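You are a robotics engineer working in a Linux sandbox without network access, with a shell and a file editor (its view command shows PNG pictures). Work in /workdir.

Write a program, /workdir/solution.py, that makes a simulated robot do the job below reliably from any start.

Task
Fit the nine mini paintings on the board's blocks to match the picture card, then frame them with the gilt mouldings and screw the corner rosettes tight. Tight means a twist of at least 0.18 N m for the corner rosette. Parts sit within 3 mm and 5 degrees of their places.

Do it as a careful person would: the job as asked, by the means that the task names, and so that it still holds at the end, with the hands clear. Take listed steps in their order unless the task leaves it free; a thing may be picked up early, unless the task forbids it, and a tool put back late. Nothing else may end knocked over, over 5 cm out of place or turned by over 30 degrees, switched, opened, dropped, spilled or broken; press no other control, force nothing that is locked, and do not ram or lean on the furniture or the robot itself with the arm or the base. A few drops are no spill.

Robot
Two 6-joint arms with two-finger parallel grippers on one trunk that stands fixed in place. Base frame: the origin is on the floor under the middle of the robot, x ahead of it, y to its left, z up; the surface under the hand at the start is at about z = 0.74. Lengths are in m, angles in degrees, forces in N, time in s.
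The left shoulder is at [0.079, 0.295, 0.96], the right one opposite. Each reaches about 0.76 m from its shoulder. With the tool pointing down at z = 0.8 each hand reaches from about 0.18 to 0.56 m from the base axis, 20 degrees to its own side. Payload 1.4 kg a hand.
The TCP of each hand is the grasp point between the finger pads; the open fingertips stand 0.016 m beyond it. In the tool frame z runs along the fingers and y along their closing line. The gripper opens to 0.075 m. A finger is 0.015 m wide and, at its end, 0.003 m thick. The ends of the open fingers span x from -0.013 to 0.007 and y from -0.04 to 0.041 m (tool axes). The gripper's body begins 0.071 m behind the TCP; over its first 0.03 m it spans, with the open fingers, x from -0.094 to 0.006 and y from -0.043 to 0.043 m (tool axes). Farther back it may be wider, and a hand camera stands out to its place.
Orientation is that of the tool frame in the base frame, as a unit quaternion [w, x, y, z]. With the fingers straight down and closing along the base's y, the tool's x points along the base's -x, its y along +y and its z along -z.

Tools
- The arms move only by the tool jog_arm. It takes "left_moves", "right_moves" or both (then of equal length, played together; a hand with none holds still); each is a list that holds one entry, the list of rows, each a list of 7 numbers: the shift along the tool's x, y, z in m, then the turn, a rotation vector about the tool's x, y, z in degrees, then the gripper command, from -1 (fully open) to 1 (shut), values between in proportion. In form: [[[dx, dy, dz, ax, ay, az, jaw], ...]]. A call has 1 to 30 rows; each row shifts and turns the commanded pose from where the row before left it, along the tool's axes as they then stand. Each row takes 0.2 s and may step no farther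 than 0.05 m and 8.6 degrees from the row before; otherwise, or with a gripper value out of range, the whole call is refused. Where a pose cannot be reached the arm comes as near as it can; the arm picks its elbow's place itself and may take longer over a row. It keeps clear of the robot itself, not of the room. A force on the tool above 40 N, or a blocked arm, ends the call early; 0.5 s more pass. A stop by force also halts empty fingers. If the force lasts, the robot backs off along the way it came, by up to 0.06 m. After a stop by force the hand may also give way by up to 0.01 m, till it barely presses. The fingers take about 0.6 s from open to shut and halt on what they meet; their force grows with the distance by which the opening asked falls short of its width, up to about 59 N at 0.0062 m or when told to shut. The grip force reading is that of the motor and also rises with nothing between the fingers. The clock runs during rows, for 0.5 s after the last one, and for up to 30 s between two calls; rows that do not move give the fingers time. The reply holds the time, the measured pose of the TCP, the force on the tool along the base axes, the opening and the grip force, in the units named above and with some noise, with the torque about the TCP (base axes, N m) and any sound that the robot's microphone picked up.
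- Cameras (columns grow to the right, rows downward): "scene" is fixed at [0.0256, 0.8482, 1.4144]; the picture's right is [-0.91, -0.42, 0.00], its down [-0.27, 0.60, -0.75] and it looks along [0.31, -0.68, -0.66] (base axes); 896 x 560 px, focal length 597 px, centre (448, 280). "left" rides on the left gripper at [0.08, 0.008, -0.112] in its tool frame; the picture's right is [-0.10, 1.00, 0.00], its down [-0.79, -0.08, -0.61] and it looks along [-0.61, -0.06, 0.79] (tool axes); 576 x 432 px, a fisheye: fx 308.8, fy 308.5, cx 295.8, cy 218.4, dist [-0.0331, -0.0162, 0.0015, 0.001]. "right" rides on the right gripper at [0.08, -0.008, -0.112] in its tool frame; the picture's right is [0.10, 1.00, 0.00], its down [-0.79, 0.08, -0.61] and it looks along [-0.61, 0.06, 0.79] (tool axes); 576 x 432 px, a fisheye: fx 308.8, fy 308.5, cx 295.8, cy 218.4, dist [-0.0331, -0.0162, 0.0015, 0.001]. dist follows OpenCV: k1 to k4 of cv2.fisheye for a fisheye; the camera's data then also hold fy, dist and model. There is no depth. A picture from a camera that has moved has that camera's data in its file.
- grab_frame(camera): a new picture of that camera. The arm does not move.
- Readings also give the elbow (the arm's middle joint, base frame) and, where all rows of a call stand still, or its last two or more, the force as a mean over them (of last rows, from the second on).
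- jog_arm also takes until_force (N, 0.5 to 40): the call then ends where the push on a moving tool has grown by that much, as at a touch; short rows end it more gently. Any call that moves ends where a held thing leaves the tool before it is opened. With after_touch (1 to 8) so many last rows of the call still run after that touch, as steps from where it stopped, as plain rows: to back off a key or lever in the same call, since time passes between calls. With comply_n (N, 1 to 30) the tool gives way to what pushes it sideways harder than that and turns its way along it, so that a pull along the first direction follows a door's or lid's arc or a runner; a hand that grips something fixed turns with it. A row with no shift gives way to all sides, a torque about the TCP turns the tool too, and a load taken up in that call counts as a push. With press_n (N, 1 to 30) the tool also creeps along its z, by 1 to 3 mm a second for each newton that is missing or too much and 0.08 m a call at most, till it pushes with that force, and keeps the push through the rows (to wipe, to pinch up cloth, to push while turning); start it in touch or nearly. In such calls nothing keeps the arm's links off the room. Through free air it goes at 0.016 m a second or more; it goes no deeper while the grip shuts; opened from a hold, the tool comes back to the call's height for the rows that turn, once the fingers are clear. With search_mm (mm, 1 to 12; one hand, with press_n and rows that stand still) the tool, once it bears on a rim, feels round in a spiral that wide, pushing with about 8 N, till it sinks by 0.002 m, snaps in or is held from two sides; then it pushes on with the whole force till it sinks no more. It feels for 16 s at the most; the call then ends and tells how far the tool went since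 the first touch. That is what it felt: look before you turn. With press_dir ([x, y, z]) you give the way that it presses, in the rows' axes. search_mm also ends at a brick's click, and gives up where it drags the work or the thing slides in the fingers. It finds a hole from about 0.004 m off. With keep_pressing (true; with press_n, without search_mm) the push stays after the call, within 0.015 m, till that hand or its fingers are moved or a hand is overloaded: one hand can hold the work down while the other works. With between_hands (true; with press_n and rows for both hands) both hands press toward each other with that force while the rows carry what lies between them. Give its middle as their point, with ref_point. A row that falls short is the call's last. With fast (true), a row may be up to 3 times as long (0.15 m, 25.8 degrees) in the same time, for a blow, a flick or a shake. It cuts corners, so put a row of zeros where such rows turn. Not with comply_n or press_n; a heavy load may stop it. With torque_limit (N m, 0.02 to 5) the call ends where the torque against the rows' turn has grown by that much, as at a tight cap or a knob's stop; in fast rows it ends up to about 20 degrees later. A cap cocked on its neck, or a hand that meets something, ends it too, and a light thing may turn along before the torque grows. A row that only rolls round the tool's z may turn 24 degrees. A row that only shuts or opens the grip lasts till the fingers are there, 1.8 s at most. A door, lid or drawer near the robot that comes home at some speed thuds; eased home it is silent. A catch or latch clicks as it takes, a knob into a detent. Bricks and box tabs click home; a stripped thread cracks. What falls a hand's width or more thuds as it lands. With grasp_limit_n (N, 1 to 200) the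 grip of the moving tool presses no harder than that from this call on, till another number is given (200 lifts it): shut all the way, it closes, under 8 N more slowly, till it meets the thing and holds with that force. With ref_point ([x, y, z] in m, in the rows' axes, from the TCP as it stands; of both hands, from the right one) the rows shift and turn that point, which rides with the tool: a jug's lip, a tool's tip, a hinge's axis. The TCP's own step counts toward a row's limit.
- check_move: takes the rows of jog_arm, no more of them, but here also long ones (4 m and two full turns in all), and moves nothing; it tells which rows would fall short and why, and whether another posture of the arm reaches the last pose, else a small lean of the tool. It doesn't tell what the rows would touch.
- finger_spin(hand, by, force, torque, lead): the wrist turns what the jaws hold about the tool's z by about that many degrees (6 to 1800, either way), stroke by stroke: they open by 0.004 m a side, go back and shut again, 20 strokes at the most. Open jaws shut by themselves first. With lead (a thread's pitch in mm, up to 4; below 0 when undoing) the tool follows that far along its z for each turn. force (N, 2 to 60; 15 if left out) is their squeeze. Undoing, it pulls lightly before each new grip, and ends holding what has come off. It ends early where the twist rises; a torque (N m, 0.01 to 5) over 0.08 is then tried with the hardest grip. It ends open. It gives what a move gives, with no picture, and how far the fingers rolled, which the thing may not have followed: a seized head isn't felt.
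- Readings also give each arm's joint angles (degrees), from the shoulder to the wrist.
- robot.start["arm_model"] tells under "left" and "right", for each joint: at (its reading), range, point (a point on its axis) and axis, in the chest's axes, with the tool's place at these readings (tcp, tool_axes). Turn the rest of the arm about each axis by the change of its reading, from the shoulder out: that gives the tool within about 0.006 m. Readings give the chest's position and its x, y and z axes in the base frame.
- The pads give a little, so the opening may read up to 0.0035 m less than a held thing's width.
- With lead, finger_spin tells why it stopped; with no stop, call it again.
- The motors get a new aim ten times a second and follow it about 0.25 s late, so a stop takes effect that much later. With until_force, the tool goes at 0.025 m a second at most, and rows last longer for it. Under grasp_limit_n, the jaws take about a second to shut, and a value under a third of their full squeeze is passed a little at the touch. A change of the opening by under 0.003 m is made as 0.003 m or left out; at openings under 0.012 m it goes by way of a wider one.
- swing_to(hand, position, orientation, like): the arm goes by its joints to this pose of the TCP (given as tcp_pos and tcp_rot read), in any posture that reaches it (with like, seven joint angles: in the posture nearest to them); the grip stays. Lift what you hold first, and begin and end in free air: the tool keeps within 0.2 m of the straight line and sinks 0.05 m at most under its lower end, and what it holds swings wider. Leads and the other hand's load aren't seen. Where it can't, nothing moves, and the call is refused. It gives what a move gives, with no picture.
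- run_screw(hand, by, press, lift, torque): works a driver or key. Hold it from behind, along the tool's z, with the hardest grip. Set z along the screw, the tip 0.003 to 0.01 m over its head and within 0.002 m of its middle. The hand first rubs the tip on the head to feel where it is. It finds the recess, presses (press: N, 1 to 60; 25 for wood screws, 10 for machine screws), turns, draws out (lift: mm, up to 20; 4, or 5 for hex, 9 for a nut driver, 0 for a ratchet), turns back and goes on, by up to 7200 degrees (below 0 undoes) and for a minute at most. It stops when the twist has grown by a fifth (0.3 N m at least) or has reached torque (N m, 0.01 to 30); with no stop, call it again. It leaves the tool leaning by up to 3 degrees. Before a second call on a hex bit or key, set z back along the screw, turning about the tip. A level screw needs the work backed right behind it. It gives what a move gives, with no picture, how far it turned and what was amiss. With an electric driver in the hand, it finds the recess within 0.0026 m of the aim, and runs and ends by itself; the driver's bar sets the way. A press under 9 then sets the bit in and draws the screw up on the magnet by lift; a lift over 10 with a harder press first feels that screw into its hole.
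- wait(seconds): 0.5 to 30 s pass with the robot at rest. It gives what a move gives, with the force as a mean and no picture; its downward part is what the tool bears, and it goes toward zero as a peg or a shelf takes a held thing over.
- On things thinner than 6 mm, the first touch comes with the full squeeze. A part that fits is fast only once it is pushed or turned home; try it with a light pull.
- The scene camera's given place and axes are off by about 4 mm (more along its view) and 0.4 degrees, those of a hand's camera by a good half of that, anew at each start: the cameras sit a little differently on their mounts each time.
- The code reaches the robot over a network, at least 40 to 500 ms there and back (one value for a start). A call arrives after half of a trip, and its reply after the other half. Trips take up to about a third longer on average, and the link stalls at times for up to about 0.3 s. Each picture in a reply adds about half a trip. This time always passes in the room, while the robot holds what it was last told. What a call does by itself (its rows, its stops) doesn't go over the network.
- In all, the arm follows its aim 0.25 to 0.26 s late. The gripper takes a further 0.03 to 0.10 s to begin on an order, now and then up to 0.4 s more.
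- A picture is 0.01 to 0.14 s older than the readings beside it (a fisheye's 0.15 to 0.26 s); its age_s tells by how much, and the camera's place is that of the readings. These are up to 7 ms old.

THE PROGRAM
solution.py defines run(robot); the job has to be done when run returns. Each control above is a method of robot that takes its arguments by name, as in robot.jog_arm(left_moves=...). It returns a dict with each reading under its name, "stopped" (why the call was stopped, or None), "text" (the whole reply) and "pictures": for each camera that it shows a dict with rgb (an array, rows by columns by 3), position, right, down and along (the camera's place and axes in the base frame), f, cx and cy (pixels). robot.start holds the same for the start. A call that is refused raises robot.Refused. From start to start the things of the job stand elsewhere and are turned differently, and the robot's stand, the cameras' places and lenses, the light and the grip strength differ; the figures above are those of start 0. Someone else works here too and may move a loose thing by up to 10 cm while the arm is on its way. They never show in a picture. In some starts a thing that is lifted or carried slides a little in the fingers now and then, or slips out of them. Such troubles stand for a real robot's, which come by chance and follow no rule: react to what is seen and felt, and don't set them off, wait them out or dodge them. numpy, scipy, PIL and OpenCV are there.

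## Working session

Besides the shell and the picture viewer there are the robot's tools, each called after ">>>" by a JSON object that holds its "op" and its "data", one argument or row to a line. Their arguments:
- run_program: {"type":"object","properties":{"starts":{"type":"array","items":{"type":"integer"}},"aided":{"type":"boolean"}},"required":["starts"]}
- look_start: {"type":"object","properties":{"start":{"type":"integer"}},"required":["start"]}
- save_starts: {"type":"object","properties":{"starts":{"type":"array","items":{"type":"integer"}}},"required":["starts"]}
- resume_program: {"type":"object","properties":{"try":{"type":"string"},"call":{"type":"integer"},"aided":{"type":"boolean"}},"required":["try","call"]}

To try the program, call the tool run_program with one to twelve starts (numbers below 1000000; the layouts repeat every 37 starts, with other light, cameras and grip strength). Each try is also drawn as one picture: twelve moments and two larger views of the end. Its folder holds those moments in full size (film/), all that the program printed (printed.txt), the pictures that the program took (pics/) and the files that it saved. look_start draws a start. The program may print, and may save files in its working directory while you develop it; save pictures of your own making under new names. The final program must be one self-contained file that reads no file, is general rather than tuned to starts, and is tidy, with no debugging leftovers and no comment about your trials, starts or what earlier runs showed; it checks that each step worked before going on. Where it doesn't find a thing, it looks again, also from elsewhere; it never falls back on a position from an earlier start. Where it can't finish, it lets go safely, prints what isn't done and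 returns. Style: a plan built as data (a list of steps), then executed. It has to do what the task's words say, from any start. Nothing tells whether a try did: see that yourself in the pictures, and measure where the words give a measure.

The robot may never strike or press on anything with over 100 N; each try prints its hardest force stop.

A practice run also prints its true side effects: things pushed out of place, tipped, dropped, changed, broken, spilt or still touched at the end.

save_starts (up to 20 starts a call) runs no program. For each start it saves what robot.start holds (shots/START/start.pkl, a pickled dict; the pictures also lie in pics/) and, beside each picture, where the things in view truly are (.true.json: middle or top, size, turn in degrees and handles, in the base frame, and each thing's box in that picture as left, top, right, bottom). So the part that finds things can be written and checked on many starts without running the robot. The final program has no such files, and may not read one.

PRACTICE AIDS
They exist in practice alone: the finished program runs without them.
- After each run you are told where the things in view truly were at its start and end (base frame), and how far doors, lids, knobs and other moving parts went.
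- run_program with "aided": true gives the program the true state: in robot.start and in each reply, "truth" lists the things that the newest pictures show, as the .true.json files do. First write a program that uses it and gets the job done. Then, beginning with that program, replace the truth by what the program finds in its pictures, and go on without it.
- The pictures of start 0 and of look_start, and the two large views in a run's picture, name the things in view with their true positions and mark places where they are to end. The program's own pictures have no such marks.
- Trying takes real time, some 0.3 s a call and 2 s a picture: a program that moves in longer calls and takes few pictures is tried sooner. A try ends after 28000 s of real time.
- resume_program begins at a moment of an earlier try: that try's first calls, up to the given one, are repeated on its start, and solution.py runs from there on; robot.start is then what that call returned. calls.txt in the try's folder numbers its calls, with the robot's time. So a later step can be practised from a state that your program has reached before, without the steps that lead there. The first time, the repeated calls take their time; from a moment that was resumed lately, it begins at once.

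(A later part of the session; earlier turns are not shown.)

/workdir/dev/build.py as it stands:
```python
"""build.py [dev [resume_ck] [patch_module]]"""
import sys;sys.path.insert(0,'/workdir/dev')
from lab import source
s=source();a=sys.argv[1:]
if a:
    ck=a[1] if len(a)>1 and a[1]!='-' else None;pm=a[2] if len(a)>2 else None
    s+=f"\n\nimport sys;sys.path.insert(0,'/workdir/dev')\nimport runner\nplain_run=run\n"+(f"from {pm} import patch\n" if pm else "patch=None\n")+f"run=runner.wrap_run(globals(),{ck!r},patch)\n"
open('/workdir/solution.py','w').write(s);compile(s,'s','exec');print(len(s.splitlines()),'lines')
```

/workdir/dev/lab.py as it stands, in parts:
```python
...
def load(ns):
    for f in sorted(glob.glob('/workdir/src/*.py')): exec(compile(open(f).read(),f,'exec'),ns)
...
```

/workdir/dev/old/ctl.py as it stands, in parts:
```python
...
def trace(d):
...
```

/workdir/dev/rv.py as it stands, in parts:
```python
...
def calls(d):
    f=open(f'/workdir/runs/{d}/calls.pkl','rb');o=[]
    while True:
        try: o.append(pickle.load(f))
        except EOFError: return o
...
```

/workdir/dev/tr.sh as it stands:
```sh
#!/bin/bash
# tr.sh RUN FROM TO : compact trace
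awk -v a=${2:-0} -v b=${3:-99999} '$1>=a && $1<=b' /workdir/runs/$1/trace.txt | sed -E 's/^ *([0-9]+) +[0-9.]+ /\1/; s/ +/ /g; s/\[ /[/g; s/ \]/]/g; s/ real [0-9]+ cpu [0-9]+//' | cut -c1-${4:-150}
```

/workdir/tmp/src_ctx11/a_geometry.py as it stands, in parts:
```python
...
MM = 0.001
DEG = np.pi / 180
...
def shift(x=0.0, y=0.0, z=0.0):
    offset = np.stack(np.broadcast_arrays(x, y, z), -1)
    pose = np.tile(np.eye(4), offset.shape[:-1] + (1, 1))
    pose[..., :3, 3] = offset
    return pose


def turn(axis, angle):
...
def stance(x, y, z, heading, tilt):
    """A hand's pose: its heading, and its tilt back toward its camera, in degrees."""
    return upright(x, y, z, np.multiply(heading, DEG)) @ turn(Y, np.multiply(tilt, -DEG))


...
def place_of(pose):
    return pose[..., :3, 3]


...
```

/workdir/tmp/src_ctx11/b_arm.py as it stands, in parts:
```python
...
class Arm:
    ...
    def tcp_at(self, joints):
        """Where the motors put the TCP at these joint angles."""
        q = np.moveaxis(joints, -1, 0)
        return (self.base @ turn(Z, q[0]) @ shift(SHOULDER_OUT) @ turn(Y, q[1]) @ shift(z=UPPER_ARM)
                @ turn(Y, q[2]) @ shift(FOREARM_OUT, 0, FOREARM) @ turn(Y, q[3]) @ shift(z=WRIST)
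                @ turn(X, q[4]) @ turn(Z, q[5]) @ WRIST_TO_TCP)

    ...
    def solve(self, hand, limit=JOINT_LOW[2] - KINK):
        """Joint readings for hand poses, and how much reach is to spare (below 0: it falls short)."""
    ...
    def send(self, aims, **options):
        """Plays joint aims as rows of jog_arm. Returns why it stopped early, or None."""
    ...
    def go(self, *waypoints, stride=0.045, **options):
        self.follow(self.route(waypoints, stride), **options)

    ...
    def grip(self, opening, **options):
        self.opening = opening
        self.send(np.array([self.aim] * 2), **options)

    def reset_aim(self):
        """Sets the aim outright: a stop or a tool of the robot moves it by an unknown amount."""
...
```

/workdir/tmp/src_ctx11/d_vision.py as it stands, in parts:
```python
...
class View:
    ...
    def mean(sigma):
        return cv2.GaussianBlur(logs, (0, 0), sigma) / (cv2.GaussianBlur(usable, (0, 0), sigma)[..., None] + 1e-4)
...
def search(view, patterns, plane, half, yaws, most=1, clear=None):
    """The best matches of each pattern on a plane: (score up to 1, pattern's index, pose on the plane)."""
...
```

```bash
cd /workdir && cat src/g_room.py
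```

```text
# --------------------------------------------------------------------------- grasps and ways

HOVER, CLOSE, WIDE, FINGER_END = 0.045, 4 * MM, 12 * MM, 0.025
HEADINGS = turn(Z, np.arange(0, 360, 15) * DEG)
RUN_UP, PUSHES = 0.018, np.arange(0.02, 0.15, 0.02)
FIRST_TURN, STROKE = 90 * DEG, 180 * DEG


@dataclass
class Hop:
    """One carry of a part: by which arm and grasp, from where to where, and whether that is its goal."""
    effort: float
    part: Part
    arm: Arm
    grasp: np.ndarray
    source: np.ndarray
    target: np.ndarray
    final: bool


def raised(pose, height):
    return shift(z=max(0, height - pose[2, 3])) @ pose


def turns_of(kind, pose):
    """The poses that count as the same: a rosette may be turned anyhow."""
    return pose @ HEADINGS[:None if kind is ROSETTE else 1]


class Room:
    """The free space over the table, as if one part were not there."""

    def __init__(self, scene, arms, without=None):
        self.scene, self.arms = scene, arms
        relief = scene.relief(without)
        self.charts = {margin: widened(relief, margin) for margin in (0, CLOSE, WIDE)}

    def meets(self, points, margin):
        """Whether each set of points comes within a margin of something on the table."""
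        heights = at(self.charts[margin], points)
        return ((heights > 0) & (TABLE + heights + margin > points[..., 2])).any(-1)

    def hand_efforts(self, arm, hands, cloud, spare=2 * MM):
        """How awkward hand poses are: infinitely, where they are blocked or lack that much reach to spare."""
        efforts = np.full(hands.shape[:-2], np.inf)
        usable = arm.reaches(hands, spare) & arm.reaches(shift(z=HOVER) @ hands, spare - 4 * MM)
        hands = hands[usable]
        points = apply(hands, cloud)
        strain = np.interp(arm.solve(hands)[1], (0, 0.012, 0.02, 0.03), (3, 1.6, 0.5, 0)) + 0.4 * ~arm.reaches(hands, 15 * MM)
        blocked = self.meets(points[:, cloud[:, 2] > FINGER_END], 0) | arm.meets_body(hands, cloud)
        efforts[usable] = np.where(blocked, np.inf, 4 * self.meets(points, 0) + 1.5 * self.meets(points, CLOSE) + strain)
        return efforts

    def efforts(self, kind, poses, fingers=True, spare=2 * MM):
        """The effort of each grasp, by each arm, on a part at each pose; the fingers' ends may be left out."""
        cloud = hand_cloud(kind.width + 4 * MM)
        cloud = cloud if fingers else cloud[cloud[:, 2] > FINGER_END]
        efforts = np.stack([self.hand_efforts(arm, poses[:, None] @ kind.grasps, cloud, spare) for arm in self.arms], 1)
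        _, offset, _, tilt = kind.grips
        return efforts + ((tilt - 10) / 50) ** 2 + 0.8 * (abs(offset) > 0.06)

    def fitting(self, kind, board, place, stroke=STROKE):
        """The poses in which a part fits a place on the board, and the efforts of putting it there.
        A rosette needs room for a stroke, which best begins with the camera facing the board."""
        _, offset, _, tilt = kind.grips
        poses = turns_of(kind, board @ place)
        efforts = self.efforts(kind, poses, False, 8 * MM) + ((tilt - 10) / 25) ** 2
        if kind is ROSETTE:
            efforts = np.mean([np.roll(efforts, step, 0) for step in range(round(stroke / DEG / 15) + 1)], 0)
            efforts += 2.5 * np.maximum(HEADINGS[:, :2, X] @ unit(place_of(place)[:2]), 0)[:, None, None] ** 2
        suitable = ((offset < 0) == (kind is MOULDING)) & (abs(tilt) <= kind.most_tilt)
        return poses, np.where(suitable, efforts, np.inf)

    def spots(self, part, near, random, keep_clear=0):
        """Free spots on the table where a part can be laid down, and the efforts of doing so."""
        x, y, yaw = random.uniform((0.2, -0.6, 0), (0.65, 0.6, 2 * np.pi), (4000, 3)).T
        poses = upright(x, y, TABLE, yaw)
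        taken = self.charts[WIDE] + widened(self.scene.off_table + keep_clear, WIDE) + (GRID_X < 0.19)
        poses = poses[~at(taken, apply(poses, part.shape[0].hull)).any(-1)][:500]
        return poses, self.efforts(part.kind, poses) + norm(place_of(poses) - place_of(near), axis=1)[:, None, None]

    def pushes(self, part):
        """Contacts on a part's rim (x along the push), and the efforts of pushing it there
        with the shut fingers by each length in PUSHES and taking it in the pose that it swings into."""
        points, outward, _ = (some[::len(some) // 16] for some in part.shape[0].rim)
        contacts = levelled(part.pose) @ upright(*points.T, 0, np.arctan2(-outward[:, Y], -outward[:, X]))
        slants = np.tile((-20 * DEG, 0, 20 * DEG), len(contacts))
        contacts = contacts.repeat(3, 0) @ turn(Z, slants)
        trailing, hull, troubles, efforts = inv(contacts) @ levelled(part.pose), part.shape[0].hull, 0, []
        starts, on_card = self.efforts(FINGER, contacts @ shift(-RUN_UP)), at(self.scene.card_relief, part.hull).max()
        for length in PUSHES:
            swing = PUSHES[0] * trailing[:, Y, 3] / ((points ** 2).sum(1).mean() / 2 + (trailing[:, :2, 3] ** 2).sum(1))
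            trailing, slants = turn(Z, swing) @ trailing, slants - swing
            poses = contacts @ shift(length) @ trailing
            astray = (at(self.scene.off_table, apply(poses, hull * 0.6)).any(1)
                      | (at(self.scene.card_relief, apply(poses, hull)).max(1) > on_card + 4 * MM))
            troubles += 0.1 + slants ** 2 + 2 * (at(self.charts[0], apply(poses, hull)) > 0).mean(1) + np.where(astray, np.inf, 0)
            pushing = np.maximum(starts, self.efforts(FINGER, contacts @ shift(length))).min((1, 2))
            remote = norm(abs(place_of(poses)[:, :2]) - (0.38, 0.3), axis=1)
            efforts.append(troubles + pushing + np.minimum(self.efforts(part.kind, poses).min((1, 2)), 3 + 30 * remote))
        return contacts, np.array(efforts)

    def next_hop(self, part, goals, spots, noise):
        """The first carry on the easiest way to a goal, which may lead over spots and both arms."""
        sources = turns_of(part.kind, levelled(part.pose))
        taking = self.efforts(part.kind, sources)
        taking += noise(taking.shape)
        targets, laying = (np.concatenate(pair) for pair in zip(goals, spots))
        final = np.arange(len(targets)) < len(goals[0])
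        onward = laying + np.where(final, 0, np.inf)[:, None, None]
        for _ in range(3):
            to_go = np.where(final, 0, 1.5 + (laying + onward.min(0)).min((1, 2)))
            onward = laying + to_go[:, None, None]
        totals = taking.min(0) + onward.min(0)
        arm, grasp = np.unravel_index(totals.argmin(), totals.shape)
        target = onward[:, arm, grasp].argmin()
        return Hop(totals.min(), part, self.arms[arm], part.kind.grasps[grasp], sources[taking[:, arm, grasp].argmin()],
                   targets[target], final[target])

    def way(self, arm, goal):
        """Joint angles along a free way to a hand pose."""
        cloud = hand_cloud(max(arm.gap, arm.opening))
        if arm.held:
            cloud = np.vstack([cloud, apply(arm.load, arm.held.shape[0].hull)])
        ways = [[goal]]
        for height in min(arm.hand[2, 3], goal[2, 3]) + np.array([0.03, 0.07, 0.12, 0.2, 0.28]):
            ways += [[raised(arm.hand, height), *hub, raised(goal, height), goal]
                     for hub in ([], [stance(0.38, 0.25 * arm.side, height, 0, 10)])]
        troubles = []
        for waypoints in ways:
            joints = arm.route(waypoints, stride=0.02)
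            hands = arm.hand_at(joints)
            points = apply(hands, cloud)
            cramped = ((joints < JOINT_LOW) | (joints > JOINT_HIGH)).any(1) | (joints[:, 2] < 28 * DEG)
            troubles.append((self.meets(points, WIDE) + 3 * cramped + 10 * (self.meets(points, 0) | arm.meets_body(hands, cloud))).sum())
            if not troubles[-1]:
                break
        path = np.vstack([arm.joints, arm.route(ways[np.argmin(troubles)])])
        return np.vstack([path[1:-1], path[-2] + np.outer((0.5, 0.8, 0.94, 1), path[-1] - path[-2])])

    def viewpoints(self, arm, target):
        """The free hand poses from which a place can be seen."""
        heading, tilt, height = np.array(list(product(range(-180, 180, 15), (-10, 5, 20, 35), (0.09, 0.14, 0.22)))).T
        hands = stance(*place_of(target)[:2], TABLE, heading, tilt) @ shift(0.02, 0, height)
        cloud = hand_cloud(FULLY_OPEN)
        return hands[arm.reaches(hands, 0.01) & ~self.meets(apply(hands, cloud), WIDE) & ~arm.meets_body(hands, cloud)]

    def view_efforts(self, view, hands, part):
        """How poorly a fitted part and the paintings would show with a view's hand in these poses."""
        x, y, z = place_of(inv(part.pose) @ hands @ view.arm.mount()).T
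        off = (x, abs(y) - 0.11, z - 0.22, 0.05 * (y < 0)) if part.kind is MOULDING else (np.hypot(x, y) - 0.1, z - 0.2)
        paintings = place_of(self.scene.board @ PAINTING_PLACES)
        overhead = (part.kind is MOULDING) & (abs(y) < 0.3 * z)
        return (10 * norm(off, axis=0) + 100 * overhead - 4 * view.shows(part.hull, hands).mean(1)
                - 1.5 * view.shows(paintings, hands).mean(1) + 0.15 * norm(view.arm.solve(hands)[0] - view.arm.joints, axis=1))

    def outlooks(self, arm, target, count):
        """Hand poses that show a place from postures as different as can be."""
        hands = self.viewpoints(arm, target)
        if not len(hands):
            return hands
        postures = arm.solve(hands)[0] * (1, 1, 0.6, 1, 2, 0.5)
        chosen = [postures[:, 5].argmax()]
        while len(chosen) < count:
            chosen.append(norm(postures[:, None] - postures[chosen], axis=2).min(1).argmax())
        return hands[sorted(chosen, key=lambda index: postures[index, 5])]

    def framing_effort(self, board):
        """The effort of fitting the frame with the board at this pose."""
        return sum(self.fitting(kind, board, place)[1].min()
                   for kind, places in ((ROSETTE, ROSETTE_PLACES), (MOULDING, MOULDING_PLACES)) for place in places)

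    def working_pose(self):
        """The pose of the board at and around which the hands can best work on it, with its feet on the table."""
        boards = upright(np.arange(0.35, 0.44, 6 * MM)[:, None], np.array([-0.02, 0, 0.02]), TABLE, 0)
        efforts = np.array([[min(self.framing_effort(board), 30) for board in row] for row in boards])
        efforts += 30 * at(self.scene.off_table, apply(boards, BOARD[0].hull * 0.88)).any(-1)
        efforts = efforts[:-2] + efforts[1:-1] + efforts[2:]
        return boards[1:-1][np.unravel_index(efforts.argmin(), efforts.shape)]
```

```bash
cd /workdir && python - <<'E'
import pickle,glob,numpy as np,os
np.set_printoptions(precision=1,suppress=True,linewidth=200)
for run in sorted(glob.glob('runs/045_*')):
    fs=sorted(glob.glob(run+'/ck/*.pkl'),key=lambda f:int(os.path.basename(f)[:-4]))
    S=np.array([[np.degrees(a['sag']) for a in pickle.load(open(f,'rb'))['arms']] for f in fs])
    print(run,'max|sag| L',abs(S[:,0]).max(0),'R',abs(S[:,1]).max(0))
    if run.endswith('30'):
        for f,s in list(zip(fs,S))[::3]: print('   ',os.path.basename(f),s[0],s[1])
E
```

```text
runs/045_start21 max|sag| L [0.8 0.7 1.8 1.  0.3 1.1] R [0.5 1.  1.6 0.9 0.5 0.9]
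runs/045_start24 max|sag| L [1.6 1.  1.9 1.3 0.5 1.2] R [0.7 0.8 1.6 1.  0.4 1.4]
runs/045_start25 max|sag| L [0.9 1.  1.6 1.2 0.3 1.3] R [0.7 1.4 2.  1.7 0.6 1.8]
runs/045_start26 max|sag| L [0.5 0.5 2.  1.4 0.4 1. ] R [0.3 0.6 1.5 1.4 0.8 0.8]
runs/045_start28 max|sag| L [1.2 2.  2.  2.  0.6 2. ] R [0.4 0.6 1.7 1.  0.4 1.1]
runs/045_start29 max|sag| L [0.4 0.7 1.1 0.9 0.6 1.3] R [0.7 0.9 1.7 1.2 0.6 1. ]
runs/045_start30 max|sag| L [0.7 1.3 2.  2.  0.6 1.4] R [0.8 0.5 1.6 0.9 0.5 0.8]
    71.pkl [ 0.  -0.1 -0.1  0.1  0.  -0.1] [ 0.1  0.1  0.  -0.   0.2  0.2]
    248.pkl [-0.1 -0.4 -0.1 -0.1 -0.2 -0.1] [-0.3  0.3 -0.3 -0.  -0.1 -0.2]
    353.pkl [ 0.2 -0.  -0.2  0.  -0.   0.2] [-0.3  0.3 -0.3 -0.  -0.1 -0.2]
    507.pkl [ 0.4 -0.2 -0.2 -0.1 -0.   0.5] [-0.3  0.3 -0.3 -0.  -0.1 -0.2]
    667.pkl [ 0.4  0.5 -1.1  0.9  0.2  0.9] [ 0.  -0.2 -0.1 -0.1  0.1 -0. ]
    838.pkl [ 0.3  0.1 -1.4  0.9 -0.   0.5] [ 0.2 -0.1 -0.3  0.2  0.3  0.1]
    846.pkl [ 0.3  0.6 -1.4  0.7  0.1 -0.1] [ 0.1  0.  -0.1  0.2 -0.1 -0.3]
    891.pkl [-0.1  0.6 -1.4  0.5  0.   0.1] [ 0.   0.2  0.1 -0.  -0.  -0.3]
    907.pkl [ 0.4  0.1 -0.2 -0.1 -0.2  0. ] [ 0.1 -0.  -0.1  0.2  0.1 -0.1]
    949.pkl [ 0.2  0.5 -1.6  1.   0.2  0.8] [ 0.2 -0.1 -0.1  0.2  0.1 -0. ]
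    997.pkl [ 0.1  0.7 -1.1  0.  -0.1  0.1] [ 0.  -0.2  0.2  0.2  0.2  0. ]
    1053.pkl [ 0.6  0.7 -1.4  0.6  0.2  0.3] [ 0.1 -0.3  0.5  0.1  0.  -0.2]
    1300.pkl [ 0.2  1.3 -2.   2.  -0.   0.3] [-0.1 -0.3  0.4  0.1  0.1 -0.1]
    1432.pkl [ 0.   0.1 -0.3  0.5  0.1  0.3] [ 0.2  0.5 -0.6 -0.   0.3  0.1]
    1470.pkl [ 0.2  0.1  0.   0.3  0.  -0.1] [ 0.1  0.4 -0.   0.1  0.   0.1]
    1598.pkl [-0.3  0.4 -0.9  0.4  0.   0. ] [ 0.   0.3 -0.4  0.4 -0.1 -0.3]
    1739.pkl [ 0.1 -0.4 -0.  -0.  -0.1  0.2] [-0.1  0.3 -0.9  0.6 -0.2 -0.3]
    1747.pkl [ 0.1 -0.1  0.  -0.4 -0.1  0.1] [-0.1  0.1 -0.7  0.7 -0.1 -0.2]
    1902.pkl [ 0.   0.1 -0.5  0.4  0.6  0.9] [-0.5 -0.1  0.7 -0.1 -0.   0.6]
    1912.pkl [-0.2  0.1 -0.8  0.9  0.1  0.2] [-0.1 -0.1  0.4 -0.1 -0.1  0.3]
    1974.pkl [ 0.4  0.4 -1.1  0.7 -0.   0.5] [ 0.  -0.3  0.4  0.  -0.2  0.4]
    1985.pkl [ 0.   0.2 -0.3  0.2 -0.   0.7] [-0.7 -0.2  0.2  0.2 -0.2  0.1]
    1994.pkl [ 0.   0.1 -0.3  0.1 -0.2  0.6] [-0.7 -0.3  0.3  0.3 -0.3  0.1]
    2001.pkl [ 0.3 -0.5  0.6 -0.2 -0.1  0.4] [-0.7 -0.3  0.3  0.3 -0.3  0.1]
    2007.pkl [ 0.3 -0.7  0.1  0.2  0.2  1. ] [-0.7 -0.3  0.3  0.3 -0.3  0.1]
    2017.pkl [ 0.1  0.9 -1.7  0.4  0.   0.5] [-0.2 -0.2  0.3  0.1 -0.3  0.3]
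    2053.pkl [ 0.1  0.2 -1.2  0.5 -0.   0.7] [-0.6 -0.2  0.3  0.1 -0.2  0.2]
runs/045_start31 max|sag| L [0.6 0.8 1.2 0.5 0.5 0.9] R [0.4 0.6 1.3 0.9 0.5 0.8]
```

```bash
cd /workdir && cat dev/p_one.py; cat > dev/p_drift.py <<'E'
import numpy as np
def patch(G,job,R):
    globals().update({k:v for k,v in G.items() if not k.startswith('__') and k not in('patch','run')})
    def run(robot):
        a=job.arms[0];log=G['log']
        def probe(h,tag):
            out=[]
            for d in (1,-1):
                q=a.solve(h)[0]
                a.send(np.array([q-d*2*DEG*np.array([1,.5,1,1,1,1])]*2));a.send(np.array([q]*3));out.append(q-a.joints)
            log(tag,'sag',np.round(np.mean(out,0)/DEG,2).tolist(),'tcp',np.round((place_of(a.tcp_at(q))-place_of(a.tcp_at(q-np.mean(out,0))))/MM,1))
        def reset():
            a.sag[:]=0;a.reset_aim()
        h=stance(.51,.14,.84,-60,10)
        a.go(h);log('joints',a.joints/DEG);probe(h,'start');reset();probe(h,'reset');probe(h,'again')
        for k in range(2):
            for i in range(8): a.go(shift(z=.01)@h);a.go(h)
            probe(h,'16 small')
        hands=shift(*place_of(h))@turn(Z,np.linspace(0,-np.pi,25))@shift(*-place_of(h))@h
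        h2=stance(.51,.14,.84,90,10);hands=shift(*place_of(h))@turn(Z,np.linspace(0,-np.pi,25))@shift(*-place_of(h))@h2
        for k in range(2):
            for i in range(3): a.go(hands[0]);a.go(*hands[1:],free=False)
            a.go(h);probe(h,'3 strokes')
        reset();probe(h,'reset')
        for k in range(2):
            for i in range(3): a.go(hands[0]);a.go(*hands[1:],free=False,torque_limit=.5)
            a.go(h);probe(h,'3 strokes tl')
        reset();probe(h,'reset')
        for k in range(2):
            for i in range(3): a.go(stance(.3,.4,.95,0,0));a.go(h)
            probe(h,'3 trips')
        reset();probe(h,'reset')
        for k in range(2):
            for i in range(3): a.grip(0);a.grip(.05)
            probe(h,'3 grips')
    G['plain_run']=run
E
python dev/build.py dev - p_drift
```

```text
def patch(G,job,R):
    oatt=G['attempt'];cnt=[0]
    import runner
    def att(j,name,action):
        cnt[0]+=1
        if cnt[0]>N and name!='recover': raise runner.Stop()
        return oatt(j,name,action)
    G['attempt']=att
N=int(open('/workdir/dev/N').read())
_p=patch
def patch(G,job,R):
    _p(G,job,R);mp=G['make_plan']
    def plan(j):
        P=mp(j)
        for s in P:
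            if s.name in open('/workdir/dev/SKIP').read().split(';'): s.failures=1
        return P
    G['make_plan']=plan
2077 lines
```

>>> {"op": "run_program", "data": {
  "starts": [30],
  "aided": true
}}

```text
start 30: the program ran to its end; ended at 298 s after 153 calls; force stops 0; side effects: none; picture: runs/046_start30/film.png
truly, at the start (base frame, m): mounting board middle [0.48, 0.14, 0.757], turned -90.0 degrees; mini painting middle [0.5, 0.594, 0.746], turned 84.0 degrees; mini painting middle [0.35, 0.363, 0.746], turned 151.0 degrees; mini painting middle [0.505, 0.435, 0.746], turned -177.0 degrees; mini painting middle [0.654, 0.405, 0.746], turned -177.0 degrees; mini painting middle [0.467, 0.315, 0.746], turned 4.0 degrees; mini painting middle [0.414, 0.647, 0.746], turned -43.0 degrees; mini painting middle [0.574, 0.425, 0.746], turned -84.0 degrees; mini painting middle [0.583, 0.577, 0.746], turned 36.0 degrees; mini painting middle [0.56, 0.328, 0.746], turned 177.0 degrees; gilt moulding middle [0.442, -0.14, 0.747], turned -2.0 degrees; gilt moulding middle [0.48, -0.096, 0.747], turned -180.0 degrees; gilt moulding middle [0.309, 0.029, 0.747], turned -96.0 degrees; gilt moulding middle [0.531, -0.208, 0.747], turned 4.0 degrees; corner rosette middle [0.513, -0.352, 0.746], turned 42.0 degrees; corner rosette middle [0.423, -0.034, 0.746], turned -132.0 degrees
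truly, at the end (base frame, m): mounting board middle [0.48, 0.14, 0.757], turned -90.0 degrees; mini painting middle [0.5, 0.594, 0.746], turned 84.0 degrees; mini painting middle [0.35, 0.363, 0.746], turned 151.0 degrees; mini painting middle [0.505, 0.435, 0.746], turned -177.0 degrees; mini painting middle [0.654, 0.405, 0.746], turned -177.0 degrees; mini painting middle [0.467, 0.315, 0.746], turned 4.0 degrees; mini painting middle [0.414, 0.647, 0.746], turned -43.0 degrees; mini painting middle [0.574, 0.425, 0.746], turned -84.0 degrees; mini painting middle [0.583, 0.577, 0.746], turned 36.0 degrees; mini painting middle [0.56, 0.328, 0.746], turned 177.0 degrees; gilt moulding middle [0.442, -0.14, 0.747], turned -2.0 degrees; gilt moulding middle [0.48, -0.096, 0.747], turned -180.0 degrees; gilt moulding middle [0.309, 0.029, 0.747], turned -96.0 degrees; gilt moulding middle [0.531, -0.208, 0.747], turned 4.0 degrees; corner rosette middle [0.513, -0.352, 0.746], turned 42.0 degrees; corner rosette middle [0.423, -0.034, 0.746], turned -132.0 degrees
```

```bash
cd /workdir && cat runs/046_start30/trace.txt | cut -c1-200
```

```text
   1    3.9  joints [-20.7  51.8  57.1  63.4   6.1  38.7]
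   5    9.0  start sag [-0.01, -0.17, -0.08, -0.02, -0.1, 0.08] tcp [ 0.9 -0.   1.7]
  10   15.1  reset sag [0.13, -0.33, 0.54, 0.03, 0.09, 0.18] tcp [-1.5  1.6  0.3]
  14   20.3  again sag [-0.15, 0.0, -0.05, 0.01, -0.08, -0.11] tcp [-0.2 -1.1  0.2]
  34   44.2  16 small sag [0.11, 0.1, 0.07, -0.05, 0.11, 0.05] tcp [-0.1  0.7 -1.1]
  54   68.1  16 small sag [-0.07, 0.0, -0.3, 0.11, 0.07, -0.02] tcp [ 0.6 -1.1  1.3]
  65  101.7  3 strokes sag [0.11, -0.24, 1.25, -0.64, 0.03, 0.11] tcp [-2.1  1.8 -3.5]
  76  135.4  3 strokes sag [0.25, 0.09, -0.4, 0.01, 0.08, 0.33] tcp [2.4 1.3 1. ]
  81  141.5  reset sag [-0.07, 0.13, -0.45, 0.35, -0.14, -0.09] tcp [ 0.3 -0.4  1. ]
  92  175.2  3 strokes tl sag [0.0, 0.68, -1.64, 0.75, 0.04, -0.07] tcp [ 3.  -1.3  1.7]
 103  208.7  3 strokes tl sag [0.18, 0.19, -0.7, -0.06, 0.22, 0.18] tcp [ 3.4 -0.3  1.5]
 108  214.8  reset sag [0.08, 0.05, -0.56, 0.3, 0.03, 0.11] tcp [1.5 0.2 2. ]
 118  238.9  3 trips sag [-0.08, 0.59, -1.04, 0.32, 0.05, -0.11] tcp [ 2.  -1.6 -0.2]
 128  263.0  3 trips sag [0.02, 0.34, -0.54, 0.47, -0.07, 0.12] tcp [ 0.1  0.4 -0.3]
 133  269.1  reset sag [-0.08, 0.01, -0.17, -0.03, -0.08, -0.11] tcp [ 0.6 -0.8  0.6]
 143  283.2  3 grips sag [-0.03, -0.25, 0.18, -0.27, 0.08, 0.08] tcp [ 0.6 -0.7  1.2]
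 153  297.7  3 grips sag [-0.04, 0.38, -0.57, -0.05, -0.18, -0.08] tcp [ 2.1 -0.6 -0.5]
 153  297.7  END real 124 cpu 1 pics 0
```

```bash
cd /workdir/dev && cat > t20.py <<'E'
import pickle,sys,numpy as np
from scipy.spatial.transform import Rotation as Ro
import matplotlib; matplotlib.use('Agg')
E
python - <<'E' 2>&1 | tail -70
import pickle,sys,numpy as np
from scipy.spatial.transform import Rotation as Ro
np.set_printoptions(precision=1,suppress=True,linewidth=200)
f=open('/workdir/runs/045_start30/calls.pkl','rb')
def T(p,q):
    M=np.eye(4);M[:3,3]=p;M[:3,:3]=Ro.from_quat([*q[1:],q[0]]).as_matrix();return M
C=None;acc=[]
while True:
    try: n,name,k,r=pickle.load(f)
    except EOFError: break
    if name=='grab_frame': continue
    M=T(r['left_tcp_pos'],r['left_tcp_rot'])
    if name=='swing_to' and k['hand']=='left': C=T(k['position'],k['orientation']);print(n,'reset');acc=[]
    elif name=='jog_arm' and 'left_moves' in k:
        if C is None: C=M;continue
        for row in k['left_moves'][0]:
            S=np.eye(4);S[:3,3]=row[:3];S[:3,:3]=Ro.from_rotvec(np.radians(row[3:6])).as_matrix();C=C@S
        if r['stopped']: C=M;print(n,'stop');acc=[];continue
        acc.append(np.r_[(C[:3,3]-M[:3,3])*1000,np.degrees(Ro.from_matrix(C[:3,:3]@M[:3,:3].T).as_rotvec())])
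        if len(acc)==20: print(n,np.median(acc,0),M[:3,3].round(2).tolist());acc=[]
    if n>1470: break
E
```

```text
78 [-2.   2.   1.   0.4  0.  -0.2] [0.3, -0.02, 0.76]
143 [-1.8  2.  -1.3  0.3  0.   0.1] [0.48, 0.13, 0.77]
163 [-18.6 -16.7  -1.6  -3.1   3.1  -0.8] [0.4, 0.02, 0.84]
194 [-3.   3.6 -0.4  0.5  0.2  0.3] [0.35, 0.36, 0.8]
223 [-2.7  2.6 -1.5  0.4  0.2  0.3] [0.47, 0.02, 0.78]
257 [-2.4  3.8 -1.8 -0.2  0.2  0.1] [0.5, 0.44, 0.76]
290 [-1.8  3.7 -3.2  0.4  0.3  0. ] [0.65, 0.4, 0.75]
314 [-1.8  4.  -2.8  0.2  0.2  0.1] [0.51, 0.47, 0.76]
342 [ 0.1  4.6 -2.3  0.4  0.   0.1] [0.4, 0.02, 0.82]
373 [-0.3  3.8 -2.8  0.2  0.1  0.3] [0.4, -0.04, 0.79]
401 [ 2.7  5.3 -3.1  0.3 -0.1  0.3] [0.57, 0.42, 0.76]
429 [ 2.9  4.5  2.4  0.2 -0.7  0.2] [0.58, 0.57, 0.8]
455 [ 1.2  3.6 -1.2  0.2 -0.1 -0. ] [0.49, 0.52, 0.78]
485 [ 2.9  4.4  2.9  0.3 -0.3 -0. ] [0.34, 0.02, 0.78]
516 [ 2.   3.3  1.2  0.2 -0.1 -0. ] [0.56, 0.33, 0.78]
541 [ 3.6  3.7  3.2  0.1 -0.5  0. ] [0.34, -0.04, 0.79]
569 [ 1.6  4.6 -0.7  0.1  0.   0. ] [0.53, 0.08, 0.8]
603 [ 1.5  1.4  8.2  0.1 -0.2 -0. ] [0.52, 0.08, 0.77]
802 [1.2 3.4 2.4 0.2 0.  0.1] [0.32, -0.13, 0.78]
830 [ 1.7  4.9 -1.2  0.4 -0.1 -0.1] [0.52, 0.14, 0.79]
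906 [ 2.8  3.9  4.3  0.2 -0.2 -0.2] [0.26, 0.02, 0.89]
1066 [ 2.4  4.9  0.3  0.1 -0.1 -0.1] [0.52, 0.14, 0.8]
1089 [ 2.7  2.3  4.6  0.  -0.3 -0.2] [0.51, 0.14, 0.79]
1111 [ 4.   2.6  3.3  0.2 -0.2 -0.3] [0.51, 0.14, 0.78]
1132 [ 4.3  3.5 -0.3  0.4  0.1 -0.2] [0.51, 0.14, 0.79]
1154 [ 5.8  1.5  4.6  0.1 -0.5 -0. ] [0.51, 0.14, 0.78]
1175 [ 5.1  2.6  2.9  0.3  0.  -0.2] [0.51, 0.14, 0.78]
1197 [ 4.2  2.1  2.6  0.1  0.1 -0.1] [0.51, 0.14, 0.78]
1218 [ 3.4  2.7 -2.2  0.3  0.3 -0.1] [0.5, 0.14, 0.79]
1240 [ 4.5  2.4 -2.1  0.4  0.1 -0.2] [0.5, 0.14, 0.78]
1261 [ 5.8  1.9 -1.7  0.4 -0.  -0.1] [0.51, 0.14, 0.78]
1283 [ 7.   2.6  6.   0.1 -0.5 -0.1] [0.5, 0.14, 0.8]
1297 reset
1421 [ 1.1  0.3 -0.1 -0.2  0.  -0.2] [0.35, 0.1, 1.01]
1427 reset
```

```bash
cd /workdir && a=$(grep "===== slide the board back" runs/045_start28/trace.txt | head -1 | awk '{print $1}'); dev/tr.sh 045_start28 $a 99999 170 | cut -c1-170; grep -n "  ! " runs/045_start28/trace.txt | grep -v torque | cut -c1-200
```

```text
1746 look_at right (0.487 -0.133 0.875 h45 t19) eye [-98. -112. 199.] n1011 s0.87
1746 sits True [-0.3 0.3 -6.1 -0. 0. -0.] n32 s1.00 B [397.5 5.1 742.4 -0.2]
1746 ===== slide the board back
1746 slide_board (0.398 0.005 0.742 h-0 t-0) (0.437 0.016 0.740 h-0 t0)
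1756 lower [0.7 1.3 1. 0. -0. 0.2] True
1760 grasp gap 0.049
1760 haul (0.398 0.007 0.759 h-90 t10) to (0.437 0.017 0.759 h-90 t10)
1761 step (0.400 0.008 0.764 h-90 t10) lean9.8 F [-1.2 1.3 -0.9] gap 0.049
1762 step (0.412 0.008 0.767 h-90 t11) lean10.6 F [-1.8 1.1 0.1] gap 0.049
1763 step (0.413 0.009 0.766 h-90 t10) lean9.9 F [-3.1 0.5 3.4] gap 0.049
1764 step (0.414 0.009 0.766 h-90 t10) lean10.2 F [-4.6 -0.6 6.8] gap 0.049
1765 step (0.414 0.009 0.765 h-90 t10) lean10.4 F [-4.6 -1.7 9.1] gap 0.049
1766 step (0.415 0.009 0.765 h-90 t10) lean10.4 F [-7. -1.8 10.9] gap 0.049
1767 step (0.415 0.010 0.765 h-90 t10) lean10.4 F [-7.5 -1.2 14.4] gap 0.049
1768 step (0.415 0.010 0.764 h-90 t10) lean10.4 F [-8. -3. 15.9] gap 0.049
1769 step (0.416 0.010 0.764 h-90 t10) lean10.4 F [-10.5 -2.7 17.6] gap 0.049
1770 step (0.416 0.010 0.764 h-90 t10) lean10.3 F [-12.2 -2. 18.6] gap 0.049
1771 step (0.417 0.011 0.764 h-90 t10) lean10.3 F [-14.5 -2.1 18.6] gap 0.049
1772 step (0.417 0.011 0.764 h-90 t10) lean10.2 F [-16. -3.1 22.2] gap 0.049
1773 step (0.418 0.011 0.763 h-90 t10) lean10.1 F [-19.1 -2.2 23.2] gap 0.049
1774 step (0.419 0.012 0.763 h-90 t10) lean10.0 F [-19.2 -3.9 24.4] gap 0.049
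1775 step (0.419 0.012 0.763 h-90 t10) lean10.0 F [-20.3 -3.8 26.8] gap 0.049
1776 step (0.419 0.012 0.763 h-90 t10) lean10.0 F [-20.8 -4.3 27.7] gap 0.049
1777 step (0.420 0.012 0.763 h-90 t10) lean10.0 F [-22.5 -3.2 29.4] gap 0.049
1778 step (0.420 0.013 0.763 h-90 t10) lean10.0 F [-22.8 -5.6 30.8] gap 0.049
1779 ! jog_arm [('stopped', 'stopped in row 3 (left hand): the force on the tool passed its limit at 40 N (the readings are from after the stop); the commanded pose is no
1780 step (0.413 0.014 0.766 h-89 t10) lean11.0 F [-0.9 -0.3 1.] gap 0.049
1781 step (0.415 0.015 0.766 h-90 t10) lean10.0 F [-1.6 0. 5.4] gap 0.049
1782 step (0.416 0.015 0.766 h-90 t10) lean9.9 F [-4.7 0.6 7.1] gap 0.049
1783 step (0.416 0.015 0.766 h-90 t9) lean9.6 F [-5.9 1.3 8.9] gap 0.049
1784 step (0.416 0.015 0.765 h-90 t10) lean9.7 F [-8.9 0.4 11.9] gap 0.049
1785 step (0.417 0.015 0.765 h-90 t10) lean9.7 F [-10.6 1.9 14.1] gap 0.049
1786 step (0.417 0.015 0.765 h-90 t9) lean9.5 F [-13.7 1.3 15.8] gap 0.049
1787 step (0.417 0.014 0.765 h-90 t10) lean9.7 F [-12.6 -0.5 19.] gap 0.049
1788 step (0.417 0.014 0.764 h-90 t10) lean10.0 F [-15.8 1. 20.5] gap 0.049
1789 step (0.418 0.015 0.764 h-90 t10) lean10.0 F [-16. -0.1 22.2] gap 0.049
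1790 step (0.418 0.015 0.764 h-90 t10) lean10.1 F [-18.7 1. 23.1] gap 0.049
1791 step (0.419 0.015 0.764 h-90 t10) lean10.1 F [-20.2 1. 25.8] gap 0.049
1792 step (0.419 0.015 0.764 h-90 t10) lean10.1 F [-20.8 -0.2 27.2] gap 0.049
1793 step (0.419 0.015 0.763 h-90 t10) lean10.2 F [-21.1 0.1 29.6] gap 0.049
1794 step (0.420 0.015 0.763 h-90 t10) lean10.2 F [-22.6 -0.8 29.8] gap 0.049
1795 ! jog_arm [('stopped', 'stopped in row 3 (left hand): the force on the tool passed its limit at 40 N (the readings are from after the stop); the commanded pose is no
1796 step (0.413 0.017 0.766 h-89 t10) lean10.7 F [-1.6 0. 1.] gap 0.049
1797 step (0.415 0.018 0.765 h-90 t9) lean9.6 F [-1.6 0. 4.8] gap 0.049
1798 step (0.415 0.018 0.765 h-90 t10) lean9.7 F [-4.1 0.1 7.3] gap 0.049
1799 step (0.416 0.018 0.765 h-90 t10) lean9.7 F [-6.6 1.4 7.8] gap 0.049
1800 step (0.416 0.018 0.765 h-90 t9) lean9.6 F [-7.1 1.3 11.9] gap 0.049
1801 step (0.416 0.018 0.765 h-90 t9) lean9.5 F [-7.7 0.1 14.8] gap 0.049
1802 step (0.416 0.017 0.765 h-90 t9) lean9.5 F [-9.9 1.4 15.9] gap 0.049
1803 haul [-1.2 -22.9 7.3 -2.3 1. -0.5] gap 0.049
1806 SETBACK Setback('the board did not come along')
1806 ===== recover
1812 ===== check painting 5
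1815 SETBACK Setback('the board is not where it was')
1815 ===== recover
1821 ===== check painting 5
1823 look_at left (0.396 -0.005 0.832 h-105 t5) eye [-71. 25. 197.] n650 s0.61
1823 sits False [-8.2 -2.7 3.1 0.1 -0.7 1.] n53 s0.35 B [399. 6.6 741.3 0.2]
1825 SETBACK Setback('the board is not where it was')
1825 ===== recover
1831 ===== check painting 5
1833 SETBACK Setback('the board is not where it was')
1833 ===== recover
1839 ===== check painting 5
1841 look_at left (0.409 0.009 0.830 h15 t5) eye [15. -76. 194.] n774 s0.76
1841 sits False [1.8 0.2 -0. -0. 0.1 -0.] n24 s0.19 B [398.6 6.9 740.9 0.]
1843 look_at left (0.410 0.010 0.831 h15 t5) eye [14. -76. 194.] n769 s0.76
1843 sits False [2.3 0.6 0.2 -0.1 0.2 0.8] n19 s0.15 B [398.7 7.1 741. 0.]
1845 look_at left (0.371 0.016 0.879 h-14 t20) eye [-46. -140. 216.] n827 s0.71
1845 sits False [0.2 4.3 -1.1 -2.7 0.1 0.4] n32 s0.21 B [398.8 6.1 740.8 0.]
1848 look_at left (0.406 0.007 0.882 h15 t6) eye [16. -81. 245.] n820 s0.76
1848 sits False [2.4 -0. 0. -0.1 0.2 -1.6] n23 s0.18 B [398. 6.6 740.5 -0.]
1850 look_at left (0.403 0.016 0.832 h60 t5) eye [65. -44. 195.] n843 s0.79
1850 sits False [1.8 -0.2 0.5 0.2 0.3 -0.1] n14 s0.09 B [398.5 6.4 741.1 0.1]
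1852 look_at left (0.411 0.011 0.832 h16 t5) eye [13. -74. 195.] n754 s0.74
1852 sits False [2.3 0.7 -0.2 0.1 0.2 0.5] n20 s0.16 B [398. 6.5 740.5 -0.]
1852 SETBACK Setback('the painting does not sit in its place')
1852 ===== recover
1858 ===== find lost parts
1858 find painting
1860 ===== clear the board
1860 take left painting 4 from (0.409 0.017 0.766 h-1 t10) to (0.384 0.183 0.743 h-74 t10) final e1.7
1862 sight painting OK [0.2 2. -0.1 -0.2 -0.1 0.1] n119 s0.95
1865 sight painting OK [0.3 -0.2 0. 0.1 -0.1 -0.1] n121 s0.97
1866 lower [0.2 -0. 2. -0.2 -0. 0.2] True
1868 grasp gap 0.049
1870 see_load [-2.3 -4.7] p10.0 s1.00
1870 lay_down (0.383 0.183 0.740 h-164 t0)
1872 see_load [-2.2 -4.8] p9.9 s1.00
1874 lower [0.4 0.6 3.9 -0.1 0.1 0.3] True
1878 ===== fit painting 5
1878 take left painting 4 from (0.384 0.183 0.745 h-74 t10) to (0.398 0.008 0.760 h-0 t10) final e0.0
1880 sight painting OK [0.1 0.3 -1.3 -0.2 -0.2 0.1] n125 s1.00
1883 sight painting OK [-0.2 0.1 -0.1 -0.1 -0.2 0.] n125 s1.00
1884 lower [0.1 0.8 1.2 0.1 0. 0.1] True
1886 grasp gap 0.049
1888 see_load [-0.9 -2.6] p10.1 s1.00
1890 see_work [-0.9 -0.3 40.4 -0.4 -0.1 0.1] B [398.2 6.6 -0.1] n596 s0.78 F [-0.3 1.9 -0.1] L [-1. -2.4] p10.3 s1.00
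1895 see_work [0.1 -1.3 10.7 0.1 -0.2 -0.3] B [398.5 6.9 0.1] n570 s0.76 F [-1.1 0.5 -0.1] L [-1. -2.4] p10.3 s1.00
1900 see_work [0.5 0.3 12.9 1.4 0. -0.1] B [398.3 7.1 0.2] n562 s0.77 F [-0.3 0. -0.6] L [-0.8 -1.7] p8.9 s0.95
1900 steer
1902 see_work [2. 0.8 6.6 -0.4 0.1 -0.] B [398.1 7.2 0.2] n568 s0.77 F [-1.3 0.8 2.2] L [-1.1 -2.2] p10.1 s1.00
1904 see_work [2. 0.8 6.9 0.5 -0.6 -0.] B [398.4 7.5 0.2] n560 s0.76 F [0.8 -0.3 1.2] L [-1. -2.3] p10.0 s1.00
1906 see_work [1.9 0.8 7. 0.7 -0.9 -0.1] B [398.2 7.8 0.2] n554 s0.74 F [0.3 -1.4 5.3] L [-1. -2.3] p10.1 s1.00
1908 see_work [1.8 0.7 7.1 0.9 -1. -0.1] B [398.1 7.9 0.2] n544 s0.73 F [0.7 0.2 4.4] L [-1. -2.3] p10.1 s1.00
1910 see_work [1.7 0.7 7.4 1.4 -1.6 -0.1] B [398.6 8.5 0.2] n545 s0.73 F [1.5 -2.5 4.] L [-1. -2.3] p10.1 s1.00
1912 see_work [-1.5 -0.9 5.4 1. -1.1 -0.2] B [398.1 8.1 0.2] n555 s0.74 F [-0.6 -0.2 1.3] L [-1. -2.3] p10.1 s1.00
1917 see_work [-0.9 1. 11.8 2.7 -0. -0.1] B [398.2 7.3 0.2] n568 s0.78 F [0.3 -0.4 0.2] L [-0.1 -1.8] p7.6 s0.94
1922 see_work [-0.7 1.3 13.7 -0.7 -0.2 0.1] B [398.1 6.9 0.2] n563 s0.77 F [-0.8 0.9 0.4] L [-0.6 -1.5] p8.4 s0.95
1927 see_work [1.7 -0.9 12. -1.6 -0.1 -0.] B [398.3 7.4 0.3] n588 s0.78 F [1.4 -2.4 -0.6] L [-1.1 -2.2] p10.1 s1.00
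1927 steer
1929 see_work [-0.3 0.8 2.4 -0.2 0.1 0.1] B [398.3 7.3 0.2] n548 s0.75 F [1.6 -1.9 -0.1] L [-1. -2.3] p10.0 s1.00
1934 sits True [-0.1 0.5 -0. -0.2 -0.5 -0.1] n125 s1.00 B [398.4 7. 740.8 0.1]
1934 ===== slide the board back
1934 slide_board (0.398 0.007 0.741 h0 t-0) (0.437 0.017 0.740 h0 t0)
1940 lower [0.6 0.3 1.1 0. -0.2 -0.1] True
1942 grasp gap 0.049
1942 haul (0.399 0.006 0.760 h-90 t10) to (0.438 0.016 0.760 h-90 t10)
1943 step (0.400 0.007 0.760 h-90 t10) lean10.0 F [-1.9 0. 2.5] gap 0.049
1944 step (0.401 0.007 0.761 h-90 t10) lean10.1 F [-2.6 -1. 2.1] gap 0.049
1945 step (0.401 0.007 0.760 h-90 t10) lean10.2 F [-3.1 -1.8 4.5] gap 0.049
1946 step (0.402 0.008 0.760 h-90 t10) lean10.3 F [-5.3 -2.3 3.6] gap 0.049
1947 step (0.402 0.008 0.760 h-90 t10) lean10.4 F [-6.6 -2.4 5.5] gap 0.049
1948 step (0.403 0.008 0.760 h-90 t10) lean10.5 F [-7.4 -3.2 4.3] gap 0.049
1949 step (0.414 0.013 0.761 h-90 t11) lean10.8 F [-7.4 -0.7 1.4] gap 0.049
1950 step (0.414 0.013 0.760 h-90 t10) lean10.4 F [-9.1 -1.1 2.4] gap 0.049
1951 step (0.431 0.018 0.761 h-91 t10) lean9.9 F [-6.4 -1.4 1.] gap 0.049
1952 haul [-1.6 -8.6 1.8 0.4 0.2 -0.5] gap 0.049
1955 slide_board (0.427 0.016 0.741 h-0 t-0)
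1955 ===== clear the hands
1956 ===== clear the hands
1956 END pics 410
226: 568  908.2    ! jog_arm [('stopped', 'stopped in row 4 (right hand): the held thing left the tool; the commanded pose is now the measured one')]
775:1779 3195.8      ! jog_arm [('stopped', 'stopped in row 3 (left hand): the force on the tool passed its limit at 40 N (the readings are from after the stop); the commanded pose is now the measured
791:1795 3223.0      ! jog_arm [('stopped', 'stopped in row 3 (left hand): the force on the tool passed its limit at 40 N (the readings are from after the stop); the commanded pose is now the measured
```

```bash
cd /workdir && python - <<'E'
import re,glob
for f in sorted(glob.glob('runs/045_*/trace.txt')+glob.glob('runs/043_*/trace.txt')):
    cur=None
    for l in open(f):
        m=re.search(r'haul \((\S+) (\S+) (\S+) h(\S+) t(\S+)\) to \((\S+) (\S+)',l)
        if m: z0=float(m.group(3));cur=[];hd=(f[5:-10],l.split()[0],'h'+m.group(4),'d(%.0f %.0f)'%((float(m.group(6))-float(m.group(1)))*1e3,(float(m.group(7))-float(m.group(2)))*1e3))
        m=re.search(r'step \((\S+) (\S+) (\S+) .*F \[([^\]]*)\]',l)
        if m: F=list(map(float,m.group(4).split()));cur.append('%d/%.0f/%.0f'%(round((float(m.group(3))-z0)*1e3),(F[0]**2+F[1]**2)**.5,F[2]))
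        if re.search(r'haul \[',l): print(*hd,' '.join(cur[:18]))
E
dev/tr.sh 045_start28 1750 1761 170; cd dev; python - <<'E'
import pickle,numpy as np
f=open('/workdir/runs/045_start28/calls.pkl','rb')
while True:
    n,name,k,r=pickle.load(f)
    if 1755<=n<=1763:
        mv=k.get('left_moves',[[[0]*7]])[0]
        print(n,name,len(mv),np.round(np.sum(np.array(mv)[:,:3],0)*1000,1),r.get('left_joint angles'),r.get('left_tcp_pos'),r.get('left_wrist_force'))
    if n>1763: break
E
```

```text
045_start21 103 h8 d(-7 -62) 0/3/-0 0/3/0 0/3/0 1/3/0 0/4/-1 0/4/0 0/4/-0 0/4/0 0/6/0 0/5/1
045_start21 1527 h-3 d(7 43) 0/2/3 0/3/1 0/4/0 0/4/0 1/6/-0 1/8/-0 0/8/2 0/7/1 0/6/0
045_start24 79 h92 d(27 22) 0/3/2 0/4/2 0/5/4 0/5/3 0/4/4 0/4/3 -1/7/2 -1/5/2
045_start24 1399 h86 d(6 -4) 0/1/0 1/3/0 1/3/0
045_start25 104 h-0 d(22 -117) 0/4/2 0/5/1 0/6/2 0/5/2 0/7/4 0/6/1 0/4/-0 -1/6/1 -1/5/1 -1/6/2 0/6/1 0/6/2 0/6/1 0/6/1 0/5/1 0/4/0 0/6/2
045_start25 2198 h-1 d(-15 90) 0/2/3 0/3/1 1/5/1 1/5/-0 1/6/0 1/6/0 0/4/1 0/7/1 0/7/-0 0/7/-1 0/7/-1 0/7/1 0/8/1 -1/6/1
045_start26 126 h93 d(58 4) -1/3/-0 0/5/2 0/7/4 0/7/4 0/6/2 0/6/2 0/5/2 0/7/1 0/6/2 0/6/2 0/7/0
045_start26 1587 h-93 d(-43 -9) 0/2/0 0/3/-0 1/4/0 1/5/-0 1/7/-0 2/5/-1 2/6/-1 2/7/-1 2/5/-1
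045_start28 102 h-93 d(-59 -22) 0/4/2 0/6/1 0/3/0 0/5/2 1/6/1 0/5/1 0/5/1 0/6/1 0/7/0 0/5/0 0/5/1
045_start28 1046 h90 d(-2 2) 
045_start28 1760 h-90 d(39 10) 5/2/-1 8/2/0 7/3/3 7/5/7 6/5/9 6/7/11 6/8/14 5/9/16 5/11/18 5/12/19 5/15/19 5/16/22 4/19/23 4/20/24 4/21/27 4/21/28 4/23/29 4/23/31
045_start28 1942 h-90 d(39 10) 0/2/2 1/3/2 0/4/4 0/6/4 0/7/6 0/8/4 1/7/1 0/9/2 1/7/1
045_start29 115 h-2 d(-67 -112) 0/4/2 0/5/2 -1/5/2 -1/4/2 -1/3/0 -1/4/-2 -1/6/4 -1/6/1 -1/5/2 -1/6/2 -1/6/2 -1/4/1 -1/4/0 -1/3/1 -1/3/0 -1/4/0 -1/5/0 -1/6/3
045_start29 1672 h-7 d(62 86) 0/2/3 0/2/2 0/6/3 1/6/1 1/7/2 0/7/0 0/6/-0 1/4/-0 1/6/-0 1/7/2 1/3/2 1/5/1 0/6/1 1/4/1
045_start30 139 h-0 d(-77 -120) -1/2/2 -1/3/2 -1/5/1 -1/5/1 -1/4/0 -1/4/1 -1/6/2 -1/6/2 -1/6/2 -2/4/2 -2/5/1 -1/5/2 -1/4/2 -1/4/-0 -1/6/3 -1/4/-0 -1/4/-0 -1/6/1
045_start30 2029 h1 d(76 99) 0/1/2 0/4/4 0/5/2 0/6/1 0/8/2 0/5/-0 0/4/0 0/5/0 0/8/0 0/6/0 0/7/1 0/4/1 0/7/1 0/4/0 0/6/0 0/8/2 0/6/1
045_start31 101 h-88 d(-120 -73) 0/3/3 1/5/2 1/4/-0 1/6/1 1/3/-0 1/5/1 1/6/2 1/6/1 0/6/1 1/5/1 1/6/1 0/5/1 0/5/2 1/5/2 0/3/1 1/6/0 1/5/1 1/5/2
045_start31 1705 h-97 d(108 60) 0/2/2 1/3/1 1/4/4 0/7/3 0/7/3 0/9/4 1/5/2 0/7/0 1/6/0 0/8/1 1/5/1 0/8/3 0/6/2 0/9/1 1/6/0 0/8/2 1/5/0 1/8/2
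1756 lower [0.7 1.3 1. 0. -0. 0.2] True
1760 grasp gap 0.049
1760 haul (0.398 0.007 0.759 h-90 t10) to (0.437 0.017 0.759 h-90 t10)
1761 step (0.400 0.008 0.764 h-90 t10) lean9.8 F [-1.2 1.3 -0.9] gap 0.049
1755 jog_arm 2 [-1.5  1.8 -1.5] [42.2, 49.0, 0.0, 75.9, 49.6, 83.7, -46.7] [0.401, 0.0094, 0.7976] [0.9, 0.1, -0.4]
1756 jog_arm 6 [ 7.3 -7.  32.5] [42.4, 51.2, 0.0, 76.7, 46.6, 83.7, -46.6] [0.4008, 0.0069, 0.778] [-0.2, 0.5, -0.2]
1757 jog_arm 2 [ -4.5   3.5 -10. ] [42.5, 51.1, 0.0, 76.7, 46.4, 83.8, -46.8] [0.4015, 0.0061, 0.7782] [0.6, -0.3, -1.3]
1758 jog_arm 2 [ 1.6 -1.4  1.3] [42.5, 51.1, 0.0, 77.4, 46.1, 83.8, -46.8] [0.3996, 0.0083, 0.7761] [0.5, -1.3, -0.2]
1759 jog_arm 2 [-3.   2.5 -2.9] [42.4, 51.1, 0.0, 77.3, 46.2, 83.8, -46.8] [0.3999, 0.0086, 0.7765] [0.0, -0.5, -0.5]
1760 jog_arm 2 [0. 0. 0.] [42.4, 51.1, 0.0, 77.2, 46.3, 83.7, -46.9] [0.4005, 0.0082, 0.777] [-1.4, 0.6, -0.1]
1761 jog_arm 5 [2.4 8.6 0.5] [42.0, 51.1, 0.0, 76.1, 47.7, 83.4, -47.5] [0.4022, 0.0095, 0.7806] [-1.2, 1.3, -0.9]
1762 jog_arm 5 [2.9 8.5 3. ] [41.0, 51.7, 0.0, 74.2, 47.9, 83.5, -48.3] [0.4144, 0.0098, 0.7834] [-1.8, 1.1, 0.1]
1763 jog_arm 5 [4.2 8.2 6.2] [40.6, 53.7, 0.0, 70.7, 51.2, 82.9, -48.7] [0.4161, 0.0105, 0.7828] [-3.1, 0.5, 3.4]
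```

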